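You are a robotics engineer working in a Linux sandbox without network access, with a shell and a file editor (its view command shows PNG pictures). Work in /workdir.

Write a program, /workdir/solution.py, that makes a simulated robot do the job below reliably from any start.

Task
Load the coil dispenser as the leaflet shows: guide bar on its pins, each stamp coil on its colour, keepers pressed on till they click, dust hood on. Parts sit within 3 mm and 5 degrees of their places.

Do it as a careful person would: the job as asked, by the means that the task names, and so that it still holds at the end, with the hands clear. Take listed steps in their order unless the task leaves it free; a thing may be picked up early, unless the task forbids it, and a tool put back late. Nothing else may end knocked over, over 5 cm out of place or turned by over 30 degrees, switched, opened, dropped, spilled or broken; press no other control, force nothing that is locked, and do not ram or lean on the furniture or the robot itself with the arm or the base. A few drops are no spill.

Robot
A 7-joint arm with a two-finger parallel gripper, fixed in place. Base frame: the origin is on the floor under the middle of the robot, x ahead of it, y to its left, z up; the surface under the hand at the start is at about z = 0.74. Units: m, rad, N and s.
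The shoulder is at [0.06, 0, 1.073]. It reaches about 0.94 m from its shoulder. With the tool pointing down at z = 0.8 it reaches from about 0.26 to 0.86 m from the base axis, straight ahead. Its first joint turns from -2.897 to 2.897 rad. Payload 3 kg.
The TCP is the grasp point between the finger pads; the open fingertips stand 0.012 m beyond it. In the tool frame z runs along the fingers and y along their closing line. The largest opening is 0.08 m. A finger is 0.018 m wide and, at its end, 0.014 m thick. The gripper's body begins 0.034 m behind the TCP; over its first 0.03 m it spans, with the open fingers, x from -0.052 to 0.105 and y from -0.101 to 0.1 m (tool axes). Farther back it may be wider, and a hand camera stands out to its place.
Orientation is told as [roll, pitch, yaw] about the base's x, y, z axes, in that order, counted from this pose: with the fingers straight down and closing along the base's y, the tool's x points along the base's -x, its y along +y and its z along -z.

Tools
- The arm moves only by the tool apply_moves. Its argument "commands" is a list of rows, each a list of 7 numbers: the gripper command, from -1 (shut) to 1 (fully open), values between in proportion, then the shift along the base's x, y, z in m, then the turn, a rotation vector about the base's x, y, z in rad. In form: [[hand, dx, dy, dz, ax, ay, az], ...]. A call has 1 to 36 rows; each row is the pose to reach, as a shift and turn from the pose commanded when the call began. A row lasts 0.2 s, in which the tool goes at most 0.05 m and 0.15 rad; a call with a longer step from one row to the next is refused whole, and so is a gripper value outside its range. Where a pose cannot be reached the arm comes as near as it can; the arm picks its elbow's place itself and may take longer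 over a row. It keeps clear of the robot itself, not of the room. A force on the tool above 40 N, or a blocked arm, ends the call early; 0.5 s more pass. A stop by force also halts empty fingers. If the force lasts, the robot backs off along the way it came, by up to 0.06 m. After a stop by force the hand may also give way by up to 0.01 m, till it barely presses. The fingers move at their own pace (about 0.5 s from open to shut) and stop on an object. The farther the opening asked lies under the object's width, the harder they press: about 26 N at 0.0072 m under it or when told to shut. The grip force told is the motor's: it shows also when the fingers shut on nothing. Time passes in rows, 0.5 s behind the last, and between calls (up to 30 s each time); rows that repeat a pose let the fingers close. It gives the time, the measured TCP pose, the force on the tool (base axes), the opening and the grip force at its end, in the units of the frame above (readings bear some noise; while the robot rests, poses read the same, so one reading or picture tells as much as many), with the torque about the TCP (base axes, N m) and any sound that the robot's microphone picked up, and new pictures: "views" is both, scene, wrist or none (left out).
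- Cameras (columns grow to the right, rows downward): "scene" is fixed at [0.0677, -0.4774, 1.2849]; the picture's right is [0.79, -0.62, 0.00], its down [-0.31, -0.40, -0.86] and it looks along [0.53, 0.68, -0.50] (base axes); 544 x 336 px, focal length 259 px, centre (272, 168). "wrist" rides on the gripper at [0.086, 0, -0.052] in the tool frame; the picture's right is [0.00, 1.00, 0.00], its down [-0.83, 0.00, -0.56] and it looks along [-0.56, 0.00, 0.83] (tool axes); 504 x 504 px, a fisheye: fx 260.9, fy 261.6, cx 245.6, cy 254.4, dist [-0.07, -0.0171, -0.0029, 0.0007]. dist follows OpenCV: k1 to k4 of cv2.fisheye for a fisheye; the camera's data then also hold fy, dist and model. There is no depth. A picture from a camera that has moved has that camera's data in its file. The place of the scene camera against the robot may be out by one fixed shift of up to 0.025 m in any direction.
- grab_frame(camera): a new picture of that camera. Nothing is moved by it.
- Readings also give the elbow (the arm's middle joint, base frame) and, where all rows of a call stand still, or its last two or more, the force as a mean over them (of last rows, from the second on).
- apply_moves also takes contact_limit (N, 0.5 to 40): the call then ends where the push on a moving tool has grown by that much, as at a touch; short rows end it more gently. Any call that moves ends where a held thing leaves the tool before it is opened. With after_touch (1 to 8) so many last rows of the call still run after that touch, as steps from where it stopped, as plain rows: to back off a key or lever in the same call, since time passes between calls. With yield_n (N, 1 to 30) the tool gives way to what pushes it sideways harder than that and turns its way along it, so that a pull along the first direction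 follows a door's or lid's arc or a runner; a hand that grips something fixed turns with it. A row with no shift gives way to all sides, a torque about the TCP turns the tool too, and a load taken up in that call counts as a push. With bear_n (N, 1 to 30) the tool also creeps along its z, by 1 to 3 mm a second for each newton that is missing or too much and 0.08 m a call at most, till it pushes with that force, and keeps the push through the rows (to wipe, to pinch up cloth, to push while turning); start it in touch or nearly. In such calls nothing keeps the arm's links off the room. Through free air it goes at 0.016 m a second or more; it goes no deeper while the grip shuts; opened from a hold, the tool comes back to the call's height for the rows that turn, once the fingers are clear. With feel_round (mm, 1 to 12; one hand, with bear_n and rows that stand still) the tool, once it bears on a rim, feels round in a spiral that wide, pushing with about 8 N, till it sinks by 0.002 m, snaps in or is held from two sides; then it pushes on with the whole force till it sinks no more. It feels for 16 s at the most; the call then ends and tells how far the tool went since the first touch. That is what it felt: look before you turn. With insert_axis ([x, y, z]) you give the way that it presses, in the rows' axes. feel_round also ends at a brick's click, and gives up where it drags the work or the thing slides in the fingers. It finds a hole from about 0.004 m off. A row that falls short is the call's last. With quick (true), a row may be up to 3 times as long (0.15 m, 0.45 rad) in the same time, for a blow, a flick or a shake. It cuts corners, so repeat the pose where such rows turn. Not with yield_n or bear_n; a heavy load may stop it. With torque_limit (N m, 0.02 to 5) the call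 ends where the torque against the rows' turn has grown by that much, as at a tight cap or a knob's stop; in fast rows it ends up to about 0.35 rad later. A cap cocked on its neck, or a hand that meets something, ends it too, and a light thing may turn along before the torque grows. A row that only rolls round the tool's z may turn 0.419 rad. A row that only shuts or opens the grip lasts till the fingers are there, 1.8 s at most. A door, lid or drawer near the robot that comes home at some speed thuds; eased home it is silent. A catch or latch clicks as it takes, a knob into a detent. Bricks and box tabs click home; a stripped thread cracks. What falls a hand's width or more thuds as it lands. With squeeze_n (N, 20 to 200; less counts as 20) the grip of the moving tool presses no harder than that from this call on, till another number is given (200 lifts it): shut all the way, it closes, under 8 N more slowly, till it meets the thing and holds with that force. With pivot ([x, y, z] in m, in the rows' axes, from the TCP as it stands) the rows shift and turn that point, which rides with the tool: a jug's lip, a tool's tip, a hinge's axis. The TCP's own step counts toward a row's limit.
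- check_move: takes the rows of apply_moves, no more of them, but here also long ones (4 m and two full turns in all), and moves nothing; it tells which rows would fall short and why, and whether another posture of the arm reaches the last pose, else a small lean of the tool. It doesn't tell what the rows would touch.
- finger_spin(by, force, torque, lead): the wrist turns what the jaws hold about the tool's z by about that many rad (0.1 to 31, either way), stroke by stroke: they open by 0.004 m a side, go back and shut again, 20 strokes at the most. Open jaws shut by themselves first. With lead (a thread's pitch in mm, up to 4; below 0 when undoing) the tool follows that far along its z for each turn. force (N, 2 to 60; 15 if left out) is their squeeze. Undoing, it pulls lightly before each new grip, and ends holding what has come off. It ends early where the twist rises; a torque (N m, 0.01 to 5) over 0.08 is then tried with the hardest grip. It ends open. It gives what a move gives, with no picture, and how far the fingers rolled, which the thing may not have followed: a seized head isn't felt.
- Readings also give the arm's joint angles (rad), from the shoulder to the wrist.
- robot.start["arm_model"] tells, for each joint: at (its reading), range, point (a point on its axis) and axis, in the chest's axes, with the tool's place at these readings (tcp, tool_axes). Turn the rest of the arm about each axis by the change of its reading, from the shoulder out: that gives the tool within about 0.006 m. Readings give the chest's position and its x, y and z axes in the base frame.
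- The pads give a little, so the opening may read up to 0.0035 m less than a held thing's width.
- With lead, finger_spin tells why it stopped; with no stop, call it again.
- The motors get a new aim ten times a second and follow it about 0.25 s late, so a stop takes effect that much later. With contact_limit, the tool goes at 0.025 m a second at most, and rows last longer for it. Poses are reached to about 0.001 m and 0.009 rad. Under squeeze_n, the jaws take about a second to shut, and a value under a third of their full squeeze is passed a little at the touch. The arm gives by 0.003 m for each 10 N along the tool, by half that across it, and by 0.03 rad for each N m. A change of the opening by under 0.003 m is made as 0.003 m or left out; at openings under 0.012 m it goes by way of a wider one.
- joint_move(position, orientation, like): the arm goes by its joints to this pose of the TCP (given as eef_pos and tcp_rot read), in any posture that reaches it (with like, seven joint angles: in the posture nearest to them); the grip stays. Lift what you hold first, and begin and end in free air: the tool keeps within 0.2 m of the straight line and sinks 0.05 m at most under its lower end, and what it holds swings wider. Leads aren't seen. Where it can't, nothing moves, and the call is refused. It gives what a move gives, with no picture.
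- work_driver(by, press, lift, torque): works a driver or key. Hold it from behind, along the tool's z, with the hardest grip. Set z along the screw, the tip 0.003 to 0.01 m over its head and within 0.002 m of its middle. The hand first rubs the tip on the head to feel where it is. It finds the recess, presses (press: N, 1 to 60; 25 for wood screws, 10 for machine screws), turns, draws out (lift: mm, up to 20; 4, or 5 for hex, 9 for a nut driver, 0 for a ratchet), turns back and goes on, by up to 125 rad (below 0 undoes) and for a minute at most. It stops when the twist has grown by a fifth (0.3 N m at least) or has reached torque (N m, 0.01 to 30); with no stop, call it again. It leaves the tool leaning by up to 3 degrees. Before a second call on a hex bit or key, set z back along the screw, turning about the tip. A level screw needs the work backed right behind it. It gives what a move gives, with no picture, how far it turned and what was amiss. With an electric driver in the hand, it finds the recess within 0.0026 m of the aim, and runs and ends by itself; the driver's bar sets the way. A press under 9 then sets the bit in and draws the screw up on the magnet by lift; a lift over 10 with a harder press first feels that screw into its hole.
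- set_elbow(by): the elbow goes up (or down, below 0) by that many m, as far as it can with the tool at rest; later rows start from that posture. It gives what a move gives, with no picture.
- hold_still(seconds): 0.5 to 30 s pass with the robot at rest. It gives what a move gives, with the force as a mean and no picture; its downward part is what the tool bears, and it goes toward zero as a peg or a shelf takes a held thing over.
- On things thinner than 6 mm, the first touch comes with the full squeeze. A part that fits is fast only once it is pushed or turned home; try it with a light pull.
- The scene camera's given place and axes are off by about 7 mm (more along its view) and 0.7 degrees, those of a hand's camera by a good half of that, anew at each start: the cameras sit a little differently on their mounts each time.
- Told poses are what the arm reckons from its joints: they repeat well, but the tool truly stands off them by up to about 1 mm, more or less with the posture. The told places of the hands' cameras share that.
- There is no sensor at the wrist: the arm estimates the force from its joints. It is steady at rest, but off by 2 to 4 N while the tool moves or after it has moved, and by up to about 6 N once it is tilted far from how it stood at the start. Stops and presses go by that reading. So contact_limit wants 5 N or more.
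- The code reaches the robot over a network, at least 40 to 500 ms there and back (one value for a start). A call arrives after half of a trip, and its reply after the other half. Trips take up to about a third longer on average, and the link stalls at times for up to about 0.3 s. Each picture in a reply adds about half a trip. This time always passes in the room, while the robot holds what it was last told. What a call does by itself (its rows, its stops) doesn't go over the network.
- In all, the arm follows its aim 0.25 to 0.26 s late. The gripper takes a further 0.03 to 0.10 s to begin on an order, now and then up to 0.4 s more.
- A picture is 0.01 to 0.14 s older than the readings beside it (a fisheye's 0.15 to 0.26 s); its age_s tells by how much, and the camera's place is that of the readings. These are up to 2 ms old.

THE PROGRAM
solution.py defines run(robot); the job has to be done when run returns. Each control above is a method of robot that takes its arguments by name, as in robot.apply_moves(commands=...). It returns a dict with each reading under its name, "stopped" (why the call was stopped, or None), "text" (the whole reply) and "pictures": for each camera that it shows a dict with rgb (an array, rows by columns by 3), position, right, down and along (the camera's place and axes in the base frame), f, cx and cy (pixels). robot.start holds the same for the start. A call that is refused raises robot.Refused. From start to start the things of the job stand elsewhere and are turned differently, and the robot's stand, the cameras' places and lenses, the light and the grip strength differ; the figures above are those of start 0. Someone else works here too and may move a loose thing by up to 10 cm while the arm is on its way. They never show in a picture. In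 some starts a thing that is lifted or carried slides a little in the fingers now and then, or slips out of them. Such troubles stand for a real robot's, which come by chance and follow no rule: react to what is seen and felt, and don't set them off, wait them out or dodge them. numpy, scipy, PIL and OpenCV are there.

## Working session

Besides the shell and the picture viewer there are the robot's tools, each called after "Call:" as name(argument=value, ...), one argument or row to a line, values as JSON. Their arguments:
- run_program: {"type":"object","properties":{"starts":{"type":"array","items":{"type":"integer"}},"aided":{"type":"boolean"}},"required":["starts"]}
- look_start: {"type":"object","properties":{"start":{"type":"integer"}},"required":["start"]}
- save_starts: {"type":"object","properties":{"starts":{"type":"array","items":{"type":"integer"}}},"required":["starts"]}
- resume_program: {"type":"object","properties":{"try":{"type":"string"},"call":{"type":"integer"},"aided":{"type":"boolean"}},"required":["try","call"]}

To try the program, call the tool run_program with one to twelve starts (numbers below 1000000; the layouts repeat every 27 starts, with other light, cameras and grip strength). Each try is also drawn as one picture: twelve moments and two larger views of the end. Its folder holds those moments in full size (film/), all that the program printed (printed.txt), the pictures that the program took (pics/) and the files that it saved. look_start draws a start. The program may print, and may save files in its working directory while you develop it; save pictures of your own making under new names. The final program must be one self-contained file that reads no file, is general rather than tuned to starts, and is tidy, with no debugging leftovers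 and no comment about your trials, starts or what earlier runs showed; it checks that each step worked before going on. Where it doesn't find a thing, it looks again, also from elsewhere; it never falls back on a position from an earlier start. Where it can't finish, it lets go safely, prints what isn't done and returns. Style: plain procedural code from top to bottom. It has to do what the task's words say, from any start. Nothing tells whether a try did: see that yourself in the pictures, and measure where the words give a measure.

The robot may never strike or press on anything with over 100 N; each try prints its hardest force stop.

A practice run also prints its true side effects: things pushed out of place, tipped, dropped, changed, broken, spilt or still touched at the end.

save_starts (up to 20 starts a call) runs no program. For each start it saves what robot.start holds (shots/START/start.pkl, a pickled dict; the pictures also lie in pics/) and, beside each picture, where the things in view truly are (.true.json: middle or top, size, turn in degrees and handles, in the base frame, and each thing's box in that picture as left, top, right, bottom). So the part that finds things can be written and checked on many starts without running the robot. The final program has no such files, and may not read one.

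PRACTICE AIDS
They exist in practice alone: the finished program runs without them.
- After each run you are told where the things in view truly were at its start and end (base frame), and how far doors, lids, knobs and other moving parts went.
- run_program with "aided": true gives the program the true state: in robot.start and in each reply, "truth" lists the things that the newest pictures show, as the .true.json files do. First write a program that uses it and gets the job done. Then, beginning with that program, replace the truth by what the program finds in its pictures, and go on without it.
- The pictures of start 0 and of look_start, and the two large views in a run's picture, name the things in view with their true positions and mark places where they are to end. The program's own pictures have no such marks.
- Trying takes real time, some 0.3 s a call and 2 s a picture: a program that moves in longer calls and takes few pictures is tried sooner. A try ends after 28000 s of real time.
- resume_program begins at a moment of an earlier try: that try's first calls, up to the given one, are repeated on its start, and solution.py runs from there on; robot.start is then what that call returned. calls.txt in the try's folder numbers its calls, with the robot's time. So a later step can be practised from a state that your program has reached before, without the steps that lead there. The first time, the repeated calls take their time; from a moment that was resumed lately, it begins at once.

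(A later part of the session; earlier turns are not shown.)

```bash
cd /workdir && cp -r src src_v5 && sed -n 1,420p solution.py
```

```text
"""Load the coil dispenser: guide bar, three stamp coils, three keepers, dust hood.

Every thing is a dict of simple solids with a place p and axes R. The same solids serve to
fit its edges in the wrist camera's pictures and to keep the hand clear of it.
"""
from itertools import product

import cv2
import numpy as np
from scipy.spatial.transform import Rotation

TABLE = 0.74
UP = np.array([0.0, 0.0, 1.0])
SHOULDER = np.array([0.06, 0.0, 1.073])
FINGERS_DOWN = np.diag([-1.0, 1.0, -1.0])


# ---------------------------------------------------------------- shapes

def box(x, y, half_x, half_y, low, high, edges='', skin='opaque'):
    """A solid, given in mm. edges names those that show well: t(op), f(oot), s(ides).
    Its skin is opaque, clear, or the lining of a clear solid."""
    return {'middle': np.array([x, y, (low + high) / 2]) / 1000, 'edges': edges, 'skin': skin,
            'half': np.array([half_x, half_y, (high - low) / 2]) / 1000, 'round': False}


def cylinder(x, y, radius, low, high, edges=''):
    return dict(box(x, y, radius, radius, low, high, edges), round=True)


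FIXED = ('leaflet', 'wall')
SPINDLE_X = {'red': -58, 'blue': 0, 'green': 58}
SHAPES = {
    'base': [box(0, 0, 101, 43, 2, 10.2, 'tf'), box(0, 0, 90.3, 31.75, 10.2, 17.7, 't')]
    + [cylinder(x, 8, 20, 18, 18, 't') for x in SPINDLE_X.values()]
    + [cylinder(x, 8, 4.7, 18, 51) for x in SPINDLE_X.values()]
    + [cylinder(x, 8, 3.7, 51, 52, 't') for x in SPINDLE_X.values()]
    + [cylinder(x, -24, 2.25, 18, 32) for x in (-72, 72)],
    'bar': [box(0, 0, 82, 6, 0, 9.5, 'tf')] + [cylinder(x, 0, 2.9, 9.5, 9.5, 't') for x in (-72, 72)],
    'coil': [cylinder(0, 0, 22.2, 0, 25, 'ts'), cylinder(0, 0, 22, 2.1, 2.1, 't'), cylinder(0, 0, 5.25, 25, 25, 't')],
    'keeper': [cylinder(0, 0, 11, 0, 12, 'fs'), cylinder(0, 0, 10.5, 12, 12, 't')],
    'hood': [box(0, 0, 95, 37, 0, 50, 'tfs', 'clear'), box(0, 0, 92, 34, 0, 47, 'tfs', 'lining'),
             cylinder(0, 0, 10.8, 54, 67.7, 'tfs')],
    'leaflet': [box(0, 0, 0, 210, 0, 304, 'tfs'), box(40, 0, 40, 210, -5, 304)],
    'wall': [box(0, 200, 2000, 200, -100, 1000), box(0, 0, 2000, 55, 295, 335)],
    'table': [box(0, 0, 2000, 2000, -100, 0)],
}


def hand_solids(opening):
    """The gripper, its camera and the wrist, in the tool's frame."""
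    solids = [box(0, 0, 20, 101, -100, -39), box(0, 0, 20, 92, -40, -34), box(0, 0, 31, 60, -100, -36),
              box(-40, 0, 12, 25, -100, -45), box(68, 0, 37, 20, -100, -43),
              cylinder(0, 0, 50, -150, -100), cylinder(0, 0, 65, -270, -150)]
    for side in (-1, 1):
        solids += [box(0, side * (500 * opening + 7), 9, 7, -8, 12),
                   box(0, side * (500 * opening + 13), 10.5, 13, -35, -8)]
    return solids


def turn(vector):
    return cv2.Rodrigues(np.array(vector, float))[0]


def heading(vector):
    return np.arctan2(vector[1], vector[0])


def level(angle):
    """The level unit vector with this heading."""
    return np.array([np.cos(angle), np.sin(angle), 0.0])


def wrap(angle, period=2 * np.pi):
    return (angle + period / 2) % period - period / 2


def new_thing(kind, place, yaw=0.0):
    """A thing of this kind that stands upright on the table; one that does not is 'fallen'."""
    return {'kind': kind, 'solids': SHAPES[kind], 'fallen': False,
            'p': np.array([*place[:2], TABLE]), 'R': turn(yaw * UP)}


def standing(thing):
    """The thing set upright on the table."""
    return dict(thing, p=np.array([*thing['p'][:2], TABLE]), R=turn(heading(thing['R'][:, 0]) * UP), fallen=False)


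def lowest(thing):
    """The height of the lowest point of the thing's main solid."""
    solid, upward = thing['solids'][0], thing['R'][2]
    depth = abs(upward) * solid['half']
    overhang = np.hypot(*depth[:2]) if solid['round'] else depth[:2].sum()
    return to_world(thing, solid['middle'])[2] - depth[2] - overhang


def to_world(thing, points):
    return points @ thing['R'].T + thing['p']


def to_local(thing, points):
    return (points - thing['p']) @ thing['R']


def attached(parent, thing):
    """A thing that is given in the parent's frame, in the world's."""
    return dict(thing, p=to_world(parent, thing['p']), R=parent['R'] @ thing['R'])


def relative(parent, thing):
    return dict(thing, p=to_local(parent, thing['p']), R=parent['R'].T @ thing['R'])


def distance(thing, points):
    """How far each point lies outside the thing; below 0 within it."""
    local, nearest = thing['R'].T @ (points - thing['p']).reshape(-1, 3).T, np.inf
    for solid in thing['solids']:
        offset = abs(local - solid['middle'][:, None])
        if solid['round']:
            offset = np.array([np.sqrt(offset[0] ** 2 + offset[1] ** 2), offset[2]])
        beyond = offset - solid['half'][-len(offset):, None]
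        nearest = np.minimum(nearest, np.sqrt((np.maximum(beyond, 0) ** 2).sum(0)) + np.minimum(beyond.max(0), 0))
    return nearest


def blocks(solid, eye, points):
    """Which of the points the solid hides from the eye."""
    start, ray, half = points - solid['middle'], eye - points + 1e-9, solid['half'] - 3e-4
    if half.min() < 0.001:
        return np.zeros(len(points), bool)
    enter = ((-np.sign(ray) * half - start) / ray).max(1)
    leave = ((np.sign(ray) * half - start) / ray).min(1)
    if solid['round']:
        square, along = (ray[:, :2] ** 2).sum(1), (start * ray)[:, :2].sum(1)
        root = np.sqrt(np.maximum(along ** 2 - square * ((start[:, :2] ** 2).sum(1) - half[0] ** 2), 0))
        enter, leave = np.maximum(enter, (-along - root) / square), np.minimum(leave, (root - along) / square)
    return (enter < leave) & (leave > 0) & (enter < 1)


def outline(solid, eye):
    """Points on the solid's marked edges as seen from the eye, with the edges' directions."""
    middle, half = solid['middle'], solid['half']
    if solid['round']:
        angles = np.linspace(0, 2 * np.pi, int(12 + 1200 * half[0]), endpoint=False)
        rim = np.c_[np.cos(angles), np.sin(angles), 0 * angles] * half
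        sight = eye - middle
        spread = np.arccos(min(1.0, half[0] / np.hypot(*sight[:2])))
        uprights = [level(heading(sight) + side * spread) * half for side in (-1, 1)]
        rim_along = np.cross(UP, rim) / half[0]
    else:
        uprights = np.array([[1, 1, 0], [-1, 1, 0], [-1, -1, 0], [1, -1, 0]]) * half
        pieces = [strip(a, b) for a, b in zip(uprights, np.roll(uprights, 1, 0)) if np.any(a != b)]
        rim, rim_along = map(np.vstack, zip(*pieces))
    top = half * UP
    edges = {'t': [(rim + top, rim_along)], 'f': [(rim - top, rim_along)],
             's': [strip(point - top, point + top) for point in uprights if half[2] > 0]}
    points, along = map(np.vstack, zip(*[edge for mark in solid['edges'] for edge in edges[mark]]))
    points = points + middle
    seen = ~blocks(solid, 2 * points - eye if solid['skin'] == 'lining' else eye, points)
    return points[seen], along[seen]


def strip(a, b):
    length = np.linalg.norm(b - a)
    count = int(min(4 + 150 * length, 30))
    return a + np.outer((np.arange(count) + 0.5) / count, b - a), np.tile((b - a) / length, (count, 1))


# ---------------------------------------------------------------- cameras and edge fits

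CAMERA_PLACE = np.array([0.0864, 0.0, -0.0519])
CAMERA_AXES = np.array([[0.0, 1.0, 0.0], [-0.82679, 0.0, -0.56252], [-0.56252, 0.0, 0.82679]]).T

# How far a fit may move a thing: along its x, y, z (m), then about them (rad).
ON_TABLE = np.array([0.004, 0.004, 0.0002, 0.0005, 0.0005, 0.04])
TUMBLED = np.array([0.003, 0.003, 0.003, 0.2, 0.2, 0.001])
PERCHED = np.array([0.006, 0.005, 0.006, 0.1, 0.07, 0.06])
MOUNT_ERROR = np.array([0.004, 0.004, 0.004, 0.007, 0.007, 0.007])


def make_view(reading, mount, name='wrist'):
    """A picture with its camera's pose; mount corrects the wrist camera's seat on the hand."""
    view = dict(reading['pictures'][name])
    view['image'] = cv2.GaussianBlur(view['rgb'].astype(np.float32), (0, 0), 0.6)
    view['image'] *= 120 / max(np.median(view['image'][100:-100, 100:-100]), 20)
    axes = Rotation.from_matrix(np.array([view['right'], view['down'], view['along']]).T).as_matrix()
    view['camera'] = {'p': np.array(view['position']), 'R': axes}
    if name == 'wrist':
        body = [solid for solid in hand_solids(reading['width']) if solid['middle'][0] < 0.05]
        body = [dict(solid, half=solid['half'] + 0.002) for solid in body if not solid['round']]
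        view['hand'] = {'solids': body, 'p': np.array(reading['eef_pos']), 'R': axes @ CAMERA_AXES.T}
        view['camera'] = wrist_camera(view['hand'], mount)
    return view


def wrist_camera(hand, mount):
    return {'p': to_world(hand, CAMERA_PLACE + mount[:3]), 'R': hand['R'] @ turn(mount[3:]) @ CAMERA_AXES}


def project(view, points, camera=None):
    local = to_local(camera or view['camera'], points)
    if 'dist' in view:
        radius = np.hypot(local[..., 0], local[..., 1]) + 1e-12
        angle = np.minimum(np.arctan2(radius, local[..., 2]), 1.4)
        scale = angle * np.polyval([*view['dist'][::-1], 1], angle ** 2) / radius
    else:
        scale = 1 / np.maximum(local[..., 2], 1e-3)
    return local[..., :2] * scale[..., None] * [view['f'], view.get('fy', view['f'])] + [view['cx'], view['cy']]


def in_sight(view, points, things=()):
    """Which points the picture shows, with the hand and these things in the way."""
    middle = np.array(view['rgb'].shape[1::-1]) / 2
    offset = (project(view, points) - middle) / (middle - 10)
    if 'hand' not in view:
        return abs(offset).max(1) < 1
    seen = np.linalg.norm(offset, axis=1) < 1
    for thing in [view['hand'], *things]:
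        eye, local = to_local(thing, view['camera']['p']), to_local(thing, points)
        for solid in thing['solids']:
            if solid['skin'] == 'opaque':
                seen &= ~blocks(solid, eye, local)
    return seen


def sample(image, pixels):
    pixels = pixels.astype(np.float32)
    return cv2.remap(image, pixels[..., 0], pixels[..., 1], cv2.INTER_CUBIC, borderMode=cv2.BORDER_REPLICATE)


def moved(thing, step):
    """The thing after a small shift and turn in its own axes."""
    return dict(thing, p=to_world(thing, step[:3]), R=thing['R'] @ turn(step[3:6]))


def edge_profiles(view, thing, others, reach, mount):
    """For each edge point in sight: the edge strength across it, pixel by half pixel, and how
    far it would move that way for a step of the thing (and of the camera's mount)."""
    eye = to_local(thing, view['camera']['p'])
    points, along = map(np.vstack, zip(*[outline(solid, eye) for solid in thing['solids'] if solid['edges']]))
    seen = in_sight(view, to_world(thing, points), [thing, *others])
    points, along = points[seen], along[seen]
    offsets = np.arange(-reach - 1, reach + 1.1, 0.5)
    if not len(points):
        return np.zeros((0, len(offsets) - 2)), np.zeros((0, 6 if mount is None else 12))
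    pixels = project(view, to_world(thing, points))
    along = project(view, to_world(thing, points + 1e-4 * along)) - pixels
    along /= np.linalg.norm(along, axis=1, keepdims=True)
    across = along[:, ::-1] * [1, -1]
    lines = pixels[:, None] + offsets[:, None] * across[:, None]
    colours = sum(sample(view['image'], lines + side * along[:, None]) for side in (-1, 0, 1)) / 3
    shifted = [project(view, to_world(moved(thing, step), points)) for step in 1e-5 * np.eye(6)]
    if mount is not None:
        shifted += [project(view, to_world(thing, points), wrist_camera(view['hand'], mount + step))
                    for step in 1e-5 * np.eye(6)]
    slopes = ((np.array(shifted) - pixels) * across).sum(2).T / 1e-5
    return np.linalg.norm(colours[:, 2:] - colours[:, :-2], axis=2), slopes


def best_step(strength, slopes, spread):
    """Search widely for the step that lays the most edge points on edges."""
    random = np.random.default_rng(0)
    middle, rows = strength.shape[1] // 2, np.arange(len(strength))
    worth = np.maximum(strength - np.median(strength, axis=1, keepdims=True), 0)
    worth = (worth / (worth + 8)).astype(np.float32)
    best = np.zeros(len(spread))
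    for shrink in (1, 0.5, 0.25, 0.12, 0.06):
        steps = best + shrink * spread * np.vstack([0 * best, random.normal(size=(400, len(spread)))])
        blur = np.clip(0.35 * shrink * np.median(np.linalg.norm(slopes * spread, axis=1)), 0.5, 6)
        smooth = cv2.GaussianBlur(worth, (0, 0), 2 * blur, sigmaY=0.01)
        columns = np.clip(np.rint(middle + 2 * steps @ slopes.T), 0, 2 * middle).astype(int)
        best = steps[np.argmax(smooth[rows, columns].mean(1) - 0.002 * ((steps / spread) ** 2).sum(1))]
    return best


def nearest_edges(strength, reach):
    """The offset and strength of the likeliest edge on each profile."""
    offsets = (np.arange(strength.shape[1]) - strength.shape[1] // 2)[1:-1] / 2
    before, at, after = strength[:, :-2], strength[:, 1:-1], strength[:, 2:]
    peaks = at * ((at > before) & (at >= after))
    pick = np.arange(len(at)), np.argmax(peaks * np.exp(-0.5 * (offsets / reach) ** 2), axis=1)
    between = 0.25 * (before - after) / np.minimum(before - 2 * at + after, -1e-6)
    return offsets[pick[1]] + np.clip(between[pick], -0.5, 0.5), peaks[pick]


def fit(thing, views, others=(), spread=ON_TABLE, mount=None):
    """Move the thing till its edges lie on those in the views; its 'match' is the share that
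    then does. With mount, the wrist camera's seat is fitted too and changed in place."""
    spread = spread if mount is None else np.r_[spread, MOUNT_ERROR]
    total = np.zeros(len(spread))
    for reach in (30, 3, 2.5, 2, 2):
        profiles = [edge_profiles(view, thing, others, reach, mount) for view in views]
        strength, slopes = map(np.vstack, zip(*profiles))
        if len(strength) < 15:
            return dict(thing, match=0.0, points=len(strength))
        if reach == 30:
            step = best_step(strength, slopes, spread)
        else:
            offsets, peaks = nearest_edges(strength, reach)
            step = 0 * total
            for _ in range(4):
                weights = np.clip(peaks / 10, 0, 1) ** 2 / (1 + ((offsets - slopes @ step) / (0.3 * reach)) ** 2)
                step = np.linalg.solve(slopes.T * weights @ slopes + np.diag(spread ** -2),
                                       slopes.T * weights @ offsets - total / spread ** 2)
        total += step
        thing = moved(thing, step)
        if mount is not None:
            mount += step[6:]
            for view in views:
                view['camera'] = wrist_camera(view['hand'], mount)
    agree = np.exp(-0.5 * (offsets - slopes @ step) ** 2) * np.clip((peaks - 2) / 5, 0, 1)
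    return dict(thing, match=agree.mean(), points=len(agree))


# ---------------------------------------------------------------- finding things

# Weights on log red, green and blue that make each colour stand out from the table.
COLOURS = {'red': (0.7, -0.7, 0.0), 'blue': (-1.0, -0.3, 1.3), 'green': (-1.0, 2.0, -1.0),
           'cream': (1.3, 0.35, -0.65), 'black': (-0.2, -0.2, -0.2),
           'paper': (2.0, 0.3, -1.7), 'plaster': (1.0, 0.4, -0.4)}
# Log red, green and blue less their mean, counted from the table's.
HUES = {'cream': (0.07, 0.02, -0.09), 'red': (0.41, -0.17, -0.24),
        'blue': (-0.17, 0.0, 0.17), 'green': (-0.07, 0.14, -0.07)}
LEAST_SCORE = {'base': 0.2, 'bar': 0.42, 'coil': 0.15, 'keeper': 0.22, 'hood': 0.2}
LEAST_MATCH = {'base': 0.55, 'bar': 0.65, 'coil': 0.6, 'keeper': 0.55, 'hood': 0.5}


def level_grid(middle, height, half, cell):
    """The places of the cells of a level square at this height above the table."""
    ticks = np.arange(-half, half, cell)
    return np.dstack([*np.meshgrid(ticks + middle[0], ticks + middle[1]), np.full((len(ticks),) * 2, TABLE + height)])


def top_view(view, middle, height, half, cell):
    """A level square as seen from straight above: its places, their log colours, and which of
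    them the picture shows."""
    places = level_grid(middle, height, half, cell)
    colours = np.log(np.maximum(sample(view['image'], project(view, places)), 0) + 8)
    return places, colours, shown(view, places)


def shown(view, places, things=(), margin=0.0):
    """Which places of a top view are in sight and at least the margin away from the things."""
    points = places[1::3, 1::3].reshape(-1, 3)
    seen = in_sight(view, points, things)
    for thing in things:
        seen &= distance(thing, points) > margin
    return cv2.resize(seen.astype(np.float32).reshape(len(places[1::3]), -1), places.shape[:2])


def within_reach(places):
    return abs(np.linalg.norm((places - SHOULDER)[..., :2], axis=-1) - 0.625) < 0.325


def ring_kernel(inner, outer, cell):
    ticks = np.arange(-int(outer / cell), int(outer / cell) + 1) * cell
    radius = np.hypot(*np.meshgrid(ticks, ticks))
    return ((radius >= inner) & (radius <= outer)).astype(np.float32)


def ring_mean(image, inner, outer, cell):
    kernel = ring_kernel(inner, outer, cell)
    return cv2.filter2D(image, -1, kernel / kernel.sum())


def line_mean(image, yaw, length, cell):
    half = round(length / 2 / cell)
    ends = [tuple(round(half + side * half * v) for v in level(yaw)[:2]) for side in (-1, 1)]
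    kernel = cv2.line(np.zeros((2 * half + 1,) * 2, np.float32), *ends, 1)
    return cv2.filter2D(image, -1, kernel / kernel.sum(), borderType=cv2.BORDER_CONSTANT)


def shifted(image, cells):
    """The image read this many cells (x, y) further on."""
    return cv2.warpAffine(image, np.float32([[1, 0, -cells[0]], [0, 1, -cells[1]]]), image.shape[::-1])


def peaks_of(score, count, least):
    """Indices of the highest local peaks of a score map."""
    rows, columns = np.nonzero((score >= cv2.dilate(score, np.ones((9, 9)))) & (score > least))
    return [(rows[k], columns[k]) for k in np.argsort(-score[rows, columns])[:count]]


def guess_base(view, middle, half, height=0.022):
    """Places where a red, a blue and a green disc lie in a row at this height."""
    cell = 0.003
    places, colours, seen = top_view(view, middle, height, half, cell)
    discs = {}
    for name in SPINDLE_X:
        tint = colours @ np.float32(COLOURS[name])
        discs[name] = (ring_mean(tint, 0.008, 0.018, cell) - ring_mean(tint, 0.025, 0.034, cell)) * seen
    yaws = np.radians(np.arange(0, 360, 4))
    scores = np.array([np.cbrt(np.prod([np.maximum(shifted(discs[name], x / 1000 / cell * level(yaw)), 0)
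                                        for name, x in SPINDLE_X.items()], axis=0)) for yaw in yaws])
    guesses = []
    for at in peaks_of(scores.max(0), 4, 0.05):
        yaw = yaws[np.argmax(scores[:, at[0], at[1]])]
        base = new_thing('base', places[at] - 0.008 * level(yaw + np.pi / 2), yaw)
        guesses.append(dict(base, score=scores.max(0)[at]))
    return guesses


def guess_round(view, middle, half, kind, colour, others, height=0.0):
    """Places where a spot of the colour and size of a coil, a keeper or the hood's knob lies."""
    solid = SHAPES[kind][-1 if kind == 'hood' else 0]
    radius, cell = solid['half'][0], 0.002
    places, colours, seen = top_view(view, middle, height + solid['middle'][2], half, cell)
    tint = colours @ np.float32(COLOURS[colour])
    rim = radius + 2 * solid['half'][2]
    around = cv2.GaussianBlur(tint, (0, 0), 0.25 * radius / cell)
    around = cv2.dilate(around, ring_kernel(rim, rim + cell, cell).astype(np.uint8))
    score = ring_mean(tint, 0, radius, cell) - (around + ring_mean(tint, rim, rim + 0.006, cell)) / 2
    score = cv2.GaussianBlur(np.maximum(score, 0), (0, 0), 0.4 * radius / cell) * seen * within_reach(places)
    others = [swollen(thing, 0.005) for thing in others]
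    return [dict(new_thing(kind, places[at]), score=score[at]) for at in peaks_of(score, 60, 0.12)
            if in_sight(view, places[at][None], others)[0]]


def guess_bar(view, middle, half, others, height=0.0):
    """Places where a thin strip of the bar's length stands out from the table on both sides."""
```

```bash
cd /workdir && sed -n 420,900p solution.py
```

```text
    """Places where a thin strip of the bar's length stands out from the table on both sides."""
    cell = 0.003
    places, colours, seen = top_view(view, middle, height + 0.006, half, cell)
    grey = np.clip(45 * colours.mean(2), 0, 255)
    strips = abs(grey - cv2.medianBlur(grey.astype(np.uint8), 17) - 0.5)
    eye = view['camera']['p']
    beyond = eye + (places - eye) * (eye[2] - TABLE - 0.006) / (eye[2] - places[0, 0, 2])
    strips = strips / (strips + 3) * shown(view, beyond, others, 0.015 + 0.015 * (height > 0))
    strips = cv2.GaussianBlur(strips, (0, 0), 1.2)
    yaws, scores = np.radians(np.arange(0, 180, 4)), []
    for yaw in yaws:
        along = line_mean(strips, yaw, 0.164, cell)
        beside = [shifted(along, side * 0.024 / cell * level(yaw + np.pi / 2)) for side in (-1, 1)]
        scores.append(along - (beside[0] + beside[1]) / 2)
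    score = np.max(scores, axis=0) * seen * within_reach(places)
    return [dict(new_thing('bar', places[at], yaws[np.argmax([one[at] for one in scores])]), score=score[at])
            for at in peaks_of(score, 4, 0.12)]


def guess_borders(views, middle, colour, length, headings):
    """Straight lines of this length across which the table gives way to the colour, going
    along one of the headings: the middle of each, and that heading."""
    cell, slopes, count = 0.004, 0, 0
    for view in views:
        places, colours, seen = top_view(view, middle, 0, 0.6, cell)
        tint = cv2.GaussianBlur(colours @ np.float32(COLOURS[colour]), (0, 0), 1.2)
        slopes = slopes + np.dstack([cv2.Sobel(tint, -1, 1, 0), cv2.Sobel(tint, -1, 0, 1)]) / 8 * seen[..., None]
        count = count + seen
    slopes = (slopes / np.maximum(count, 1)[..., None]).astype(np.float32)
    size = np.linalg.norm(slopes, axis=2) + 0.01
    scores = np.array([line_mean(slopes @ np.float32(level(yaw)[:2]) / size, yaw + np.pi / 2, length, cell)
                       for yaw in headings])
    return [(places[at], headings[np.argmax(scores[:, at[0], at[1]])]) for at in peaks_of(scores.max(0), 8, 0.4)]


def find_leaflet(views, azimuth):
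    """The leaflet, which leans back by 30 degrees behind the parts."""
    feet = guess_borders(views, 0.5 * level(azimuth), 'paper', 0.42, azimuth + np.radians(np.arange(-36, 37, 1.5)))
    found = []
    for aside in (0, 0.05, -0.05, 0.1, -0.1):
        for place, yaw in feet:
            leaflet = moved(new_thing('leaflet', place, yaw), np.array([-0.006, aside, 0.0045, 0, np.pi / 6, 0]))
            leaflet = fit(leaflet, views, spread=np.array([0.006, 0.02, 0.004, 0.015, 0.01, 0.03]))
            found.append(fit(leaflet, views, spread=np.array([0.003, 0.01, 0.002, 0.005, 0.01, 0.01])))
            if found[-1]['match'] > 0.85:
                return found[-1]
    return best_of(found, 0.72)


def find_wall(views, facing):
    """The wall along the table's left edge, with its window sill."""
    lines = guess_borders(views, 0.6 * level(facing), 'plaster', 0.6, facing + np.radians(np.arange(80, 101)))
    return new_thing('wall', lines[0][0], lines[0][1] - np.pi / 2) if lines else None


def find_clutter(views, middle):
    """Places on the table that no view shows bare."""
    bare = False
    for view in views:
        places, colours, seen = top_view(view, middle, 0, 0.5, 0.005)
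        colours = np.clip(45 * colours, 0, 255)
        marks = abs(colours - cv2.medianBlur(colours.astype(np.uint8), 31)).max(2)
        bare = bare | ((marks < 7) & (seen > 0.5))
    return places[~bare & within_reach(places)]


def best_of(things, least):
    return max((thing for thing in things if thing['match'] > least), key=lambda thing: thing['match'], default=None)


def swollen(thing, margin):
    return dict(thing, solids=[dict(solid, half=solid['half'] + margin) for solid in thing['solids']])


def kind_of(name):
    return name.split()[-1]


def colour_of(name):
    return {'keeper': 'cream', 'hood': 'black'}.get(kind_of(name), name.split()[0])


def find(name, views, others, middle, half, mounted=()):
    """Search the views for the named thing within half of middle; the base may have mounted solids
    on it. Gives None if nothing fits."""
    kind, guesses = kind_of(name), []
    for view in views:
        if kind == 'base':
            for height in (0.022, 0.04) if mounted else (0.022,):
                guesses += [dict(base, solids=[*base['solids'], *mounted])
                            for base in guess_base(view, middle, half, height)]
        elif kind == 'bar':
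            guesses += guess_bar(view, middle, half, others)
        else:
            guesses += guess_round(view, middle, half, kind, colour_of(name), others)
    found, tried = [], []
    for guess in sorted(guesses, key=lambda guess: -guess['score']):
        if guess['score'] < LEAST_SCORE[kind] or len(tried) == 14 or any(map(is_sure, found)):
            break
        if all(np.linalg.norm(guess['p'] - place) > 0.012 for place in tried):
            tried.append(guess['p'])
            if kind == 'hood':
                turned = [dict(guess, R=turn(yaw * UP)) for yaw in np.radians(np.arange(0, 180, 10))]
                guess = max(turned, key=lambda hood: outline_strength(hood, views, others))
            seen = fit(fit(guess, views, others, ON_TABLE * [1.5, 1.5, 1, 1, 1, 2]), views, others)
            if kind != 'keeper' or is_cream(seen, views):
                found.append(seen)
    return best_of(found, LEAST_MATCH[kind])


def is_sound(thing):
    return thing['match'] > LEAST_MATCH[thing['kind']]


def is_sure(thing):
    return thing['match'] > LEAST_MATCH[thing['kind']] + 0.17


def outline_strength(thing, views, others):
    strength = np.vstack([edge_profiles(view, thing, others, 5, None)[0] for view in views])
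    return np.minimum(strength.max(1), 12).sum() / max(len(strength), 1)


def likeness(view, colour):
    """How well each pixel has this colour, from 0 to 1."""
    logs = np.log(cv2.GaussianBlur(view['image'], (0, 0), 0.8) + 8)
    hue = logs - np.median(logs[100:-100:4, 100:-100:4], axis=(0, 1))
    hue, wanted = hue - hue.mean(2, keepdims=True), np.float32(HUES[colour])
    share = hue @ wanted / (wanted @ wanted)
    off = np.linalg.norm(hue - share[..., None] * wanted, axis=2) / np.linalg.norm(wanted)
    return np.clip(np.min([4 * (share - 0.35), 2 * (2.6 - share), 3 * (0.45 + 0.3 * share - off)], axis=0), 0, 1)


def silhouette(view, thing, solid):
    """The pixels that one solid of the thing covers."""
    pixels = project(view, to_world(thing, surface([solid], max(solid['half']) / 3)))
    return cv2.fillConvexPoly(np.zeros(view['rgb'].shape[:2], np.uint8), cv2.convexHull(np.int32(pixels + 0.5)), 1) > 0


def unexplained(view, colour, others):
    """The likeness to this colour, but for known things that have it: keepers and paper, or the base's discs."""
    worth = likeness(view, colour)
    for thing in others:
        for solid in swollen(thing, 0.001)['solids']:
            keeper_or_paper = thing['kind'] == 'leaflet' or solid['round'] and abs(solid['half'][0] - 0.012) < 0.001
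            if keeper_or_paper if colour == 'cream' else solid['round'] and thing['kind'] == 'base':
                worth[silhouette(view, thing, solid)] = 0
    return worth


def guess_spots(views, worths, size, middle, others):
    """Middles of blobs of this radius on which the views agree, from the table up to the spindles' tips."""
    cell, spots = 0.003, []
    for height in np.arange(0.008, 0.06, 0.004):
        places = level_grid(middle, height, 0.3, cell)
        seen = [sample(worth, project(view, places)) for view, worth in zip(views, worths)]
        worth = np.mean(seen, axis=0).clip(0) ** 1.5
        score = (ring_mean(worth, 0, size, cell) - ring_mean(worth, 1.5 * size, 2 * size, cell)) * within_reach(places)
        spots += [(score[at], places[at]) for at in peaks_of(score, 8, 0.07)
                  if all(distance(thing, places[at])[0] > size / 3 for thing in others if thing['kind'] in FIXED)]
    middles = []
    for _, place in sorted(spots, key=lambda spot: -spot[0]):
        if all(np.linalg.norm((place - other)[:2]) > 1.5 * size for other in middles):
            middles.append(place)
    return middles[:3]


def contrast(image, inner, outer):
    """How much brighter the image is in the inner mask than in the rest of the outer one."""
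    return image[inner].sum() / (inner.sum() + 1) - image[outer & ~inner].sum() / ((outer & ~inner).sum() + 1)


def rests(part, others):
    """Whether the part could lie so: touching the table or another thing, but not sunk into one."""
    skin = to_world(part, surface(part['solids'][:1], 0.003))
    gaps = [(distance(thing, skin).min(), thing['kind']) for thing in [new_thing('table', part['p']), *others]]
    return min(gaps)[0] < 0.004 and all(gap > -0.005 for gap, kind in gaps if kind in ('table', *FIXED))


def find_tumbled(name, views, others, middle):
    """Search for a coil or keeper in any pose, on the table or on other things; two views must show it."""
    kind, found = kind_of(name), []
    solid, worths = dict(SHAPES[kind][0], edges='tfs'), [unexplained(view, colour_of(name), others) for view in views]
    halo = dict(solid, half=solid['half'] + 0.012)
    tilts = [turn(tilt * level(2 * np.pi * k / count))
             for tilt, count in ((0, 1), (0.5, 6), (1.0, 10), (1.57, 13)) for k in range(count)]
    for place in guess_spots(views, worths, solid['half'][0], middle, others):
        for tilt in tilts:
            part = dict(new_thing(kind, place), solids=[solid], p=place - tilt @ solid['middle'], R=tilt, fallen=True)
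            part = fit(fit(part, views, others, TUMBLED), views, others, TUMBLED / 2)
            colour = sorted(contrast(worth, silhouette(view, part, solid), silhouette(view, part, halo))
                            * in_sight(view, place[None])[0] for view, worth in zip(views, worths))[-2]
            if colour > 0.15 and rests(part, others) and (kind != 'keeper' or is_cream(part, views)):
                found.append(dict(part, solids=SHAPES[kind], match=part['match'] * min(1.0, 0.5 + colour)))
        if best_of(found, 0.65):
            break
    part = best_of(found, 0.55)
    if part and sum(top_vote(part, view, others) for view in views) < 0:
        return moved(part, np.array([0, 0, 2 * solid['half'][2], np.pi, 0, 0]))
    return part


def perched_seeds(guess):
    """Slanted poses to try for a bar or hood whose grip was spotted here."""
    rolls, yaws = ([0], [0]) if guess['kind'] == 'bar' else ((0, 0.25, -0.25), np.arange(0, 3.1, 0.2))
    seeds = [guess['R'] @ hand_axes(*angles) @ FINGERS_DOWN for angles in product(rolls, (0, 0.15, -0.15), yaws)]
    pivot = GRIP_HEIGHT[guess['kind']] * UP
    return [dict(guess, p=guess['p'] + pivot - axes @ pivot, R=axes) for axes in seeds]


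def find_perched(kind, views, others, middle):
    """Search the views for the bar or the hood where it lies aslant on other things. The bar is
    fitted as square, for it may lie on its side."""
    fixed, guesses, tried, found = [thing for thing in others if thing['kind'] in FIXED], [], [], []
    for view, height in product(views, (0.005, 0.02, 0.035)):
        if kind == 'bar':
            flat = [dict(bar, solids=[box(0, 0, 82, 5.4, 0, 10.8, 'tf')])
                    for bar in guess_bar(view, middle, 0.24, fixed, height)]
        else:
            flat = guess_round(view, middle, 0.24, kind, 'black', fixed, height)
        guesses += [dict(guess, p=guess['p'] + height * UP, fallen=True) for guess in flat]
    for guess in sorted(guesses, key=lambda guess: -guess['score']):
        if len(tried) == 12 or best_of(found, LEAST_MATCH[kind] + 0.1):
            break
        if all(np.linalg.norm(guess['p'] - place) > 0.01 for place in tried):
            tried.append(guess['p'])
            for seed in sorted(perched_seeds(guess), key=lambda seed: -outline_strength(seed, views, others))[:3]:
                part = fit(fit(seed, views, others, PERCHED), views, others, PERCHED / 3)
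                if rests(part, others) and all(distance(thing, part['p'])[0] > 0.015 for thing in fixed):
                    found.append(dict(part, solids=SHAPES[kind]))
    return best_of(found, max(LEAST_MATCH[kind], 0.58))


def top_vote(part, view, others):
    """Above 0 if the view speaks for a coil's or keeper's axis pointing to its top, else below. A
    keeper has a hole in its foot only, a coil has dashes on its top only."""
    half = part['solids'][0]['half']
    sight = to_local(part, view['camera']['p']) - half[2] * UP
    facing = sight[2] / np.linalg.norm(sight)
    circle = np.array([level(angle) for angle in np.arange(0, 6.28, 0.1)])
    rings = np.array([share * circle for share in (0.18, *np.arange(0.4, 0.86, 0.05))])
    points = to_world(part, half[0] * rings + 2 * half[2] * UP * (facing > 0))
    grey = sample(view['image'], project(view, points)).mean(2)
    if part['kind'] == 'keeper':
        is_top = np.median(grey[0]) > 0.75 * np.median(grey[7])
    else:
        is_top = np.median(abs(np.diff(grey[1:]))) > 0.018 * (np.median(grey) + 20)
    return facing ** 3 * (1 if is_top else -1) * in_sight(view, points[7], others).mean()


def is_cream(keeper, views):
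    """Whether some view shows a keeper's colour all over it."""
    core = dict(keeper['solids'][0], half=keeper['solids'][0]['half'] - 0.002)
    return any(likeness(view, 'cream')[silhouette(view, keeper, core)].mean() > 0.6
               for view in views if in_sight(view, keeper['p'][None])[0])


def find_fallen(name, views, others, middle):
    """Search the views for a part that may have landed anyhow."""
    if kind_of(name) in ('bar', 'hood'):
        return find_perched(name, views, others, middle)
    part = find_tumbled(name, views, others, middle)
    return standing(part) if part and part['R'][2, 2] > 0.97 and part['p'][2] < TABLE + 0.003 else part
# ---------------------------------------------------------------- planning
# A pose of the hand is [x, y, z, roll, pitch, yaw]; pitch above 0 lifts the camera's side.

GRIP_WIDTH = {'bar': 0.012, 'coil': 0.044, 'keeper': 0.022, 'hood': 0.0216}
GRIP_HEIGHT = {'bar': 0.0075, 'coil': 0.017, 'keeper': 0.0075, 'hood': 0.06}
SEAT_HEIGHT = {'bar': 0.018, 'coil': 0.018, 'keeper': 0.043, 'hood': 0.0103}
FINGER_PLAY = 0.0045
BAR_GRIP, TIPPING_OPENING = 0.029, 0.036
LIFT, CARRY = 0.085, 0.07
PITCH_RANGE = np.radians([-28, 50])
AMPLE_ROOM, FAIR_ROOM, LEAST_ROOM = 0.014, 0.006, 0.002
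NEAR_EDGE = 0.43
WRIST_MIDDLE = np.pi / 4
UPPER_ARM, FOREARM, FOREARM_RADIUS = 0.3266, 0.3928, 0.07


def hand_axes(roll, pitch, yaw):
    """The hand's axes at these angles, which may be arrays."""
    (cos_r, cos_p, cos_y), (sin_r, sin_p, sin_y) = np.cos([roll, pitch, yaw]), np.sin([roll, pitch, yaw])
    return np.array([[sin_y * sin_r * sin_p - cos_y * cos_p, -cos_y * sin_r * sin_p - sin_y * cos_p, cos_r * sin_p],
                     [-sin_y * cos_r, cos_y * cos_r, sin_r],
                     [-sin_y * sin_r * cos_p - cos_y * sin_p, cos_y * sin_r * cos_p - sin_y * sin_p, -cos_r * cos_p]]).T


def frame(pose):
    return {'p': pose[:3], 'R': hand_axes(*pose[3:])}


def pose_of(place, axes):
    """The pose of a hand with this place and these axes, its yaw counted as the wrist can turn."""
    middle = heading(place - SHOULDER) + WRIST_MIDDLE
    yaw = middle + wrap(heading(axes[:, 1]) - np.pi / 2 - middle)
    return np.r_[place, np.arcsin(axes[2, 1]), np.arctan2(axes[2, 0], -axes[2, 2]), yaw]


def pose_for(held, target):
    """The pose that brings the held part to where the target stands."""
    axes = target['R'] @ held['R'].T
    return pose_of(target['p'] - axes @ held['p'], axes)


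def raised(pose, height):
    return pose + [0, 0, height, 0, 0, 0]


def misfit(pose, other):
    """How far two poses are apart, with a turn counted at the ends of the parts."""
    return np.linalg.norm((pose - other) * [1, 1, 1, 0.06, 0.06, 0.06])


def between(start, goal, step, angle):
    """Evenly spaced poses after the start, up to the goal."""
    change = goal - start
    count = int(max(np.linalg.norm(change[:3]) / step, (np.hypot(*change[3:5]) + abs(change[5])) / angle)) + 1
    return [start + change * k / count for k in range(1, count + 1)]


def reach_to_spare(pose):
    """How much farther the arm could stretch at this pose, with its elbow up; below 0 if a joint
    would leave its range."""
    azimuth = heading(pose[:3] - SHOULDER)
    out, aside, up = turn(-azimuth * UP) @ frame(pose)['R'][:, 2]
    pitch = np.arctan2(out, -up)
    wrist_out = np.hypot(*(pose[:3] - SHOULDER)[:2]) - 0.207 * out - 0.088 * np.cos(pitch)
    wrist_up = pose[2] - SHOULDER[2] - 0.207 * up - 0.088 * np.sin(pitch)
    wrist = np.array([wrist_out, 0.207 * aside, wrist_up])
    bend = np.arccos(-forearm_axis(wrist)[2]) - pitch
    swivel = np.arctan2(abs(aside), abs(np.sin(bend)) + 0.25)
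    in_range = bend > -0.48 and abs(pose[5] - azimuth - WRIST_MIDDLE) < 2.7 - 0.5 * swivel
    return UPPER_ARM + FOREARM - np.linalg.norm(wrist) if in_range else -1.0


def forearm(pose):
    """The middles of balls of FOREARM_RADIUS that hold the forearm, which bulges to the left."""
    tool = frame(pose)['R'][:, 2]
    flange = pose[:3] - 0.207 * tool - SHOULDER
    hinge = level(heading(flange) + np.pi / 2)
    for _ in range(3):
        wrist = flange - 0.088 * np.cross(tool, hinge)
        along = forearm_axis(wrist)
        across = np.cross(flange - wrist + 0.384 * along, tool)
        hinge = across / np.copysign(np.linalg.norm(across), across @ hinge)
    bulge = np.outer([0.08, 0.065, 0.055, 0.045, 0.02, 0], hinge)
    return SHOULDER + wrist + bulge - np.outer(0.05 * np.arange(6), along)


def forearm_axis(wrist):
    """The forearm's direction, elbow up, for this place of the wrist counted from the shoulder."""
    span = np.linalg.norm(wrist)
    opening = np.arccos(min(1.0, (span ** 2 + FOREARM ** 2 - UPPER_ARM ** 2) / (2 * span * FOREARM)))
    slope = np.arcsin(wrist[2] / span) - opening - 0.21
    return np.cos(slope) * level(heading(wrist)) + np.sin(slope) * UP


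def surface(solids, spacing):
    """Points all over the solids, sparser far from the origin."""
    points = []
    for solid in solids:
        counts = 2 + (2 * solid['half'] / (spacing + 0.1 * abs(solid['middle'][2]))).astype(int)
        grid = np.stack(np.meshgrid(*[np.linspace(-1, 1, count) for count in counts]), -1).reshape(-1, 3)
        grid = grid[abs(grid).max(1) == 1]
        if solid['round']:
            grid[:, :2] /= np.maximum(np.hypot(grid[:, 0], grid[:, 1]), 1)[:, None]
        points.append(solid['middle'] + grid * solid['half'])
    return np.vstack(points)


def hand_points(opening, held=None):
    points = surface(hand_solids(opening), 0.005)
    return points if held is None else np.vstack([points, to_world(held, surface(held['solids'], 0.006))])


def body_of(points):
    """Those points of the hand that lie behind its fingers."""
    return points[points[:, 2] < -0.03]


def room(pose, points, obstacles):
    """The least gap between these points of the hand and the obstacles, or less near the end of
    the arm's reach; below 0 if there is none."""
    points, gap = to_world(frame(pose), points), 2.5 * reach_to_spare(pose)
    low = points[points[:, 2] < TABLE + 0.09]
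    for thing in obstacles:
        if gap > 0 and thing['kind'] in FIXED:
            gap = min(gap, distance(thing, points).min())
        elif gap > 0 and len(low) and np.linalg.norm(thing['p'] - pose[:3]) < 0.3:
            gap = min(gap, distance(thing, low).min())
        if gap > 0 and thing['kind'] == 'wall':
            gap = min(gap, distance(thing, forearm(pose)).min() - FOREARM_RADIUS)
    return gap


def room_at_most(poses, obstacles):
    """A quick upper bound on the room at each of many poses, from the corners of the gripper's body."""
    corners = poses[:, None, :3] + surface(hand_solids(0)[:5], 1) @ hand_axes(*poses[:, 3:].T).transpose(0, 2, 1)
    gaps = [distance(thing, corners).reshape(len(poses), -1) for thing in obstacles if thing['kind'] in FIXED]
    return np.min(gaps, axis=(0, 2))


def best_choice(choices, room_of, bounds=AMPLE_ROOM):
    """Of (cost, choice) pairs the choice with the most room for its cost, and that room; None if
    none fits. Upper bounds on their room save trying them all."""
    hopes = np.minimum(bounds, AMPLE_ROOM) - np.array([cost for cost, _ in choices]) - (bounds < LEAST_ROOM)
    best, most = (None, 0.0), -0.5
    for index in np.argsort(-hopes, kind='stable'):
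        if hopes[index] <= most:
            break
        cost, choice = choices[index]
        gap = min(room_of(choice), AMPLE_ROOM)
        if gap > LEAST_ROOM and gap - cost > most:
            best, most = (choice, gap), gap - cost
    return best


def opening_for(width):
    return width + 2 * FINGER_PLAY


def by_faces(part, yaw):
    """Whether a hand with this yaw meets a tipped part's flat faces."""
    return abs(part['R'][:, 2] @ level(yaw + np.pi / 2)) > 0.98


def grip_width(part, yaw):
    return 2 * part['solids'][0]['half'][2] if by_faces(part, yaw) else GRIP_WIDTH[part['kind']]


def grasp_choices(part, now):
    """Ways to take the part, each with a cost. To reach it or to keep off a neighbour the hand may
    pitch. At the bar it may also roll, or stand aside with the fingers wide, which then draw the
    bar in. A tipped part is taken so that pitching the hand will right it, or else by its faces."""
    kind, axis, stances = part['kind'], heading(part['R'][:, 0]), [(0, 0, 0)]
    if kind == 'bar':
        for aside, side, skew in product((0, 0.0095, 0.0195, 0.0295), (-1, 1), (0, 0.12, -0.12)):
            stances += [(side * aside, skew, side * lift / (0.035 + 2 * aside)) for lift in (0, 0.0065)]
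        places = [0] + [side * along for along in (BAR_GRIP, 0.014, 0.043, 0.057, 0.071) for side in (-1, 1)]
        ways = product(places, (axis, axis + np.pi), np.radians([0, 10, -10, 20, -20]))
    else:
        yaws = [yaw for yaw in axis + np.radians(np.arange(0, 360, 7.5))
                if abs(part['R'][:, 2] @ level(yaw + np.pi / 2)) < 0.25 or by_faces(part, yaw)]
        places = (0, 0.006, -0.006) if part['fallen'] else [0]
        ways = product(places, yaws, np.radians([0, 10, -10, 20, -20, 28, -28, 35, 42, 48]))
    middle = heading(part['p'] - SHOULDER) + WRIST_MIDDLE
    for along, yaw, pitch in ways:
        snug = opening_for(grip_width(part, yaw))
        cost = 0.006 * abs(pitch) + 0.0005 * abs(middle + wrap(yaw - middle) - now[5])
        cost += 0.02 * abs(along - BAR_GRIP) if kind == 'bar' else 0.003 * abs(np.sin(yaw - axis)) * (kind == 'hood')
        if part['fallen']:
            tilt = righting_pitch(part['R'][:, 2] @ hand_axes(0, pitch, yaw))[1]
            cost = 0.2 * cost + 0.006 * min(tilt, 0.7) + 0.005 * (tilt > 0.7) + 0.004 * (tilt > 1.95)
            cost += 0.01 * abs(part['R'][:, 2] @ level(yaw + np.pi / 2)) + 0.7 * abs(along) * (kind != 'bar')
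        for aside, skew, roll in stances:
            way = (snug + 2 * abs(aside), aside, along, yaw, skew, pitch, roll)
            extra = 0.02 * abs(roll) + 0.15 * abs(aside) + 0.01 * abs(skew)
            yield cost + extra + 0.007 * (not part['fallen'] and not will_mount(part, way)), way


def righting_pitch(axis):
    """The hand's pitch that stands a part most nearly upright, given the part's axis in the tool's
    frame, and the tilt that is left then."""
    if abs(axis[1]) > 0.9:
        return 0.0, np.pi / 2
    wanted = PITCH_RANGE.mean() + wrap(np.arctan2(axis[0], -axis[2]) - PITCH_RANGE.mean())
    pitch = np.clip(wanted, *PITCH_RANGE)
    return pitch, abs(wanted - pitch)


def will_mount(part, way):
    """Whether a way of taking the part will do for mounting it; after any other it is set down in
    the open and taken anew."""
    _, _, along, _, _, pitch, roll = way
    return not part['fallen'] and roll == pitch == 0 and (part['kind'] != 'bar' or abs(along) == BAR_GRIP)


def grasp_poses(part, ways):
    """The hand's pose for each way of taking the part."""
    opening, aside, along, yaw, skew, pitch, roll = np.array(ways).T
    axes, across = hand_axes(roll, pitch, yaw + skew), np.c_[-np.sin(yaw), np.cos(yaw), 0 * yaw]
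```

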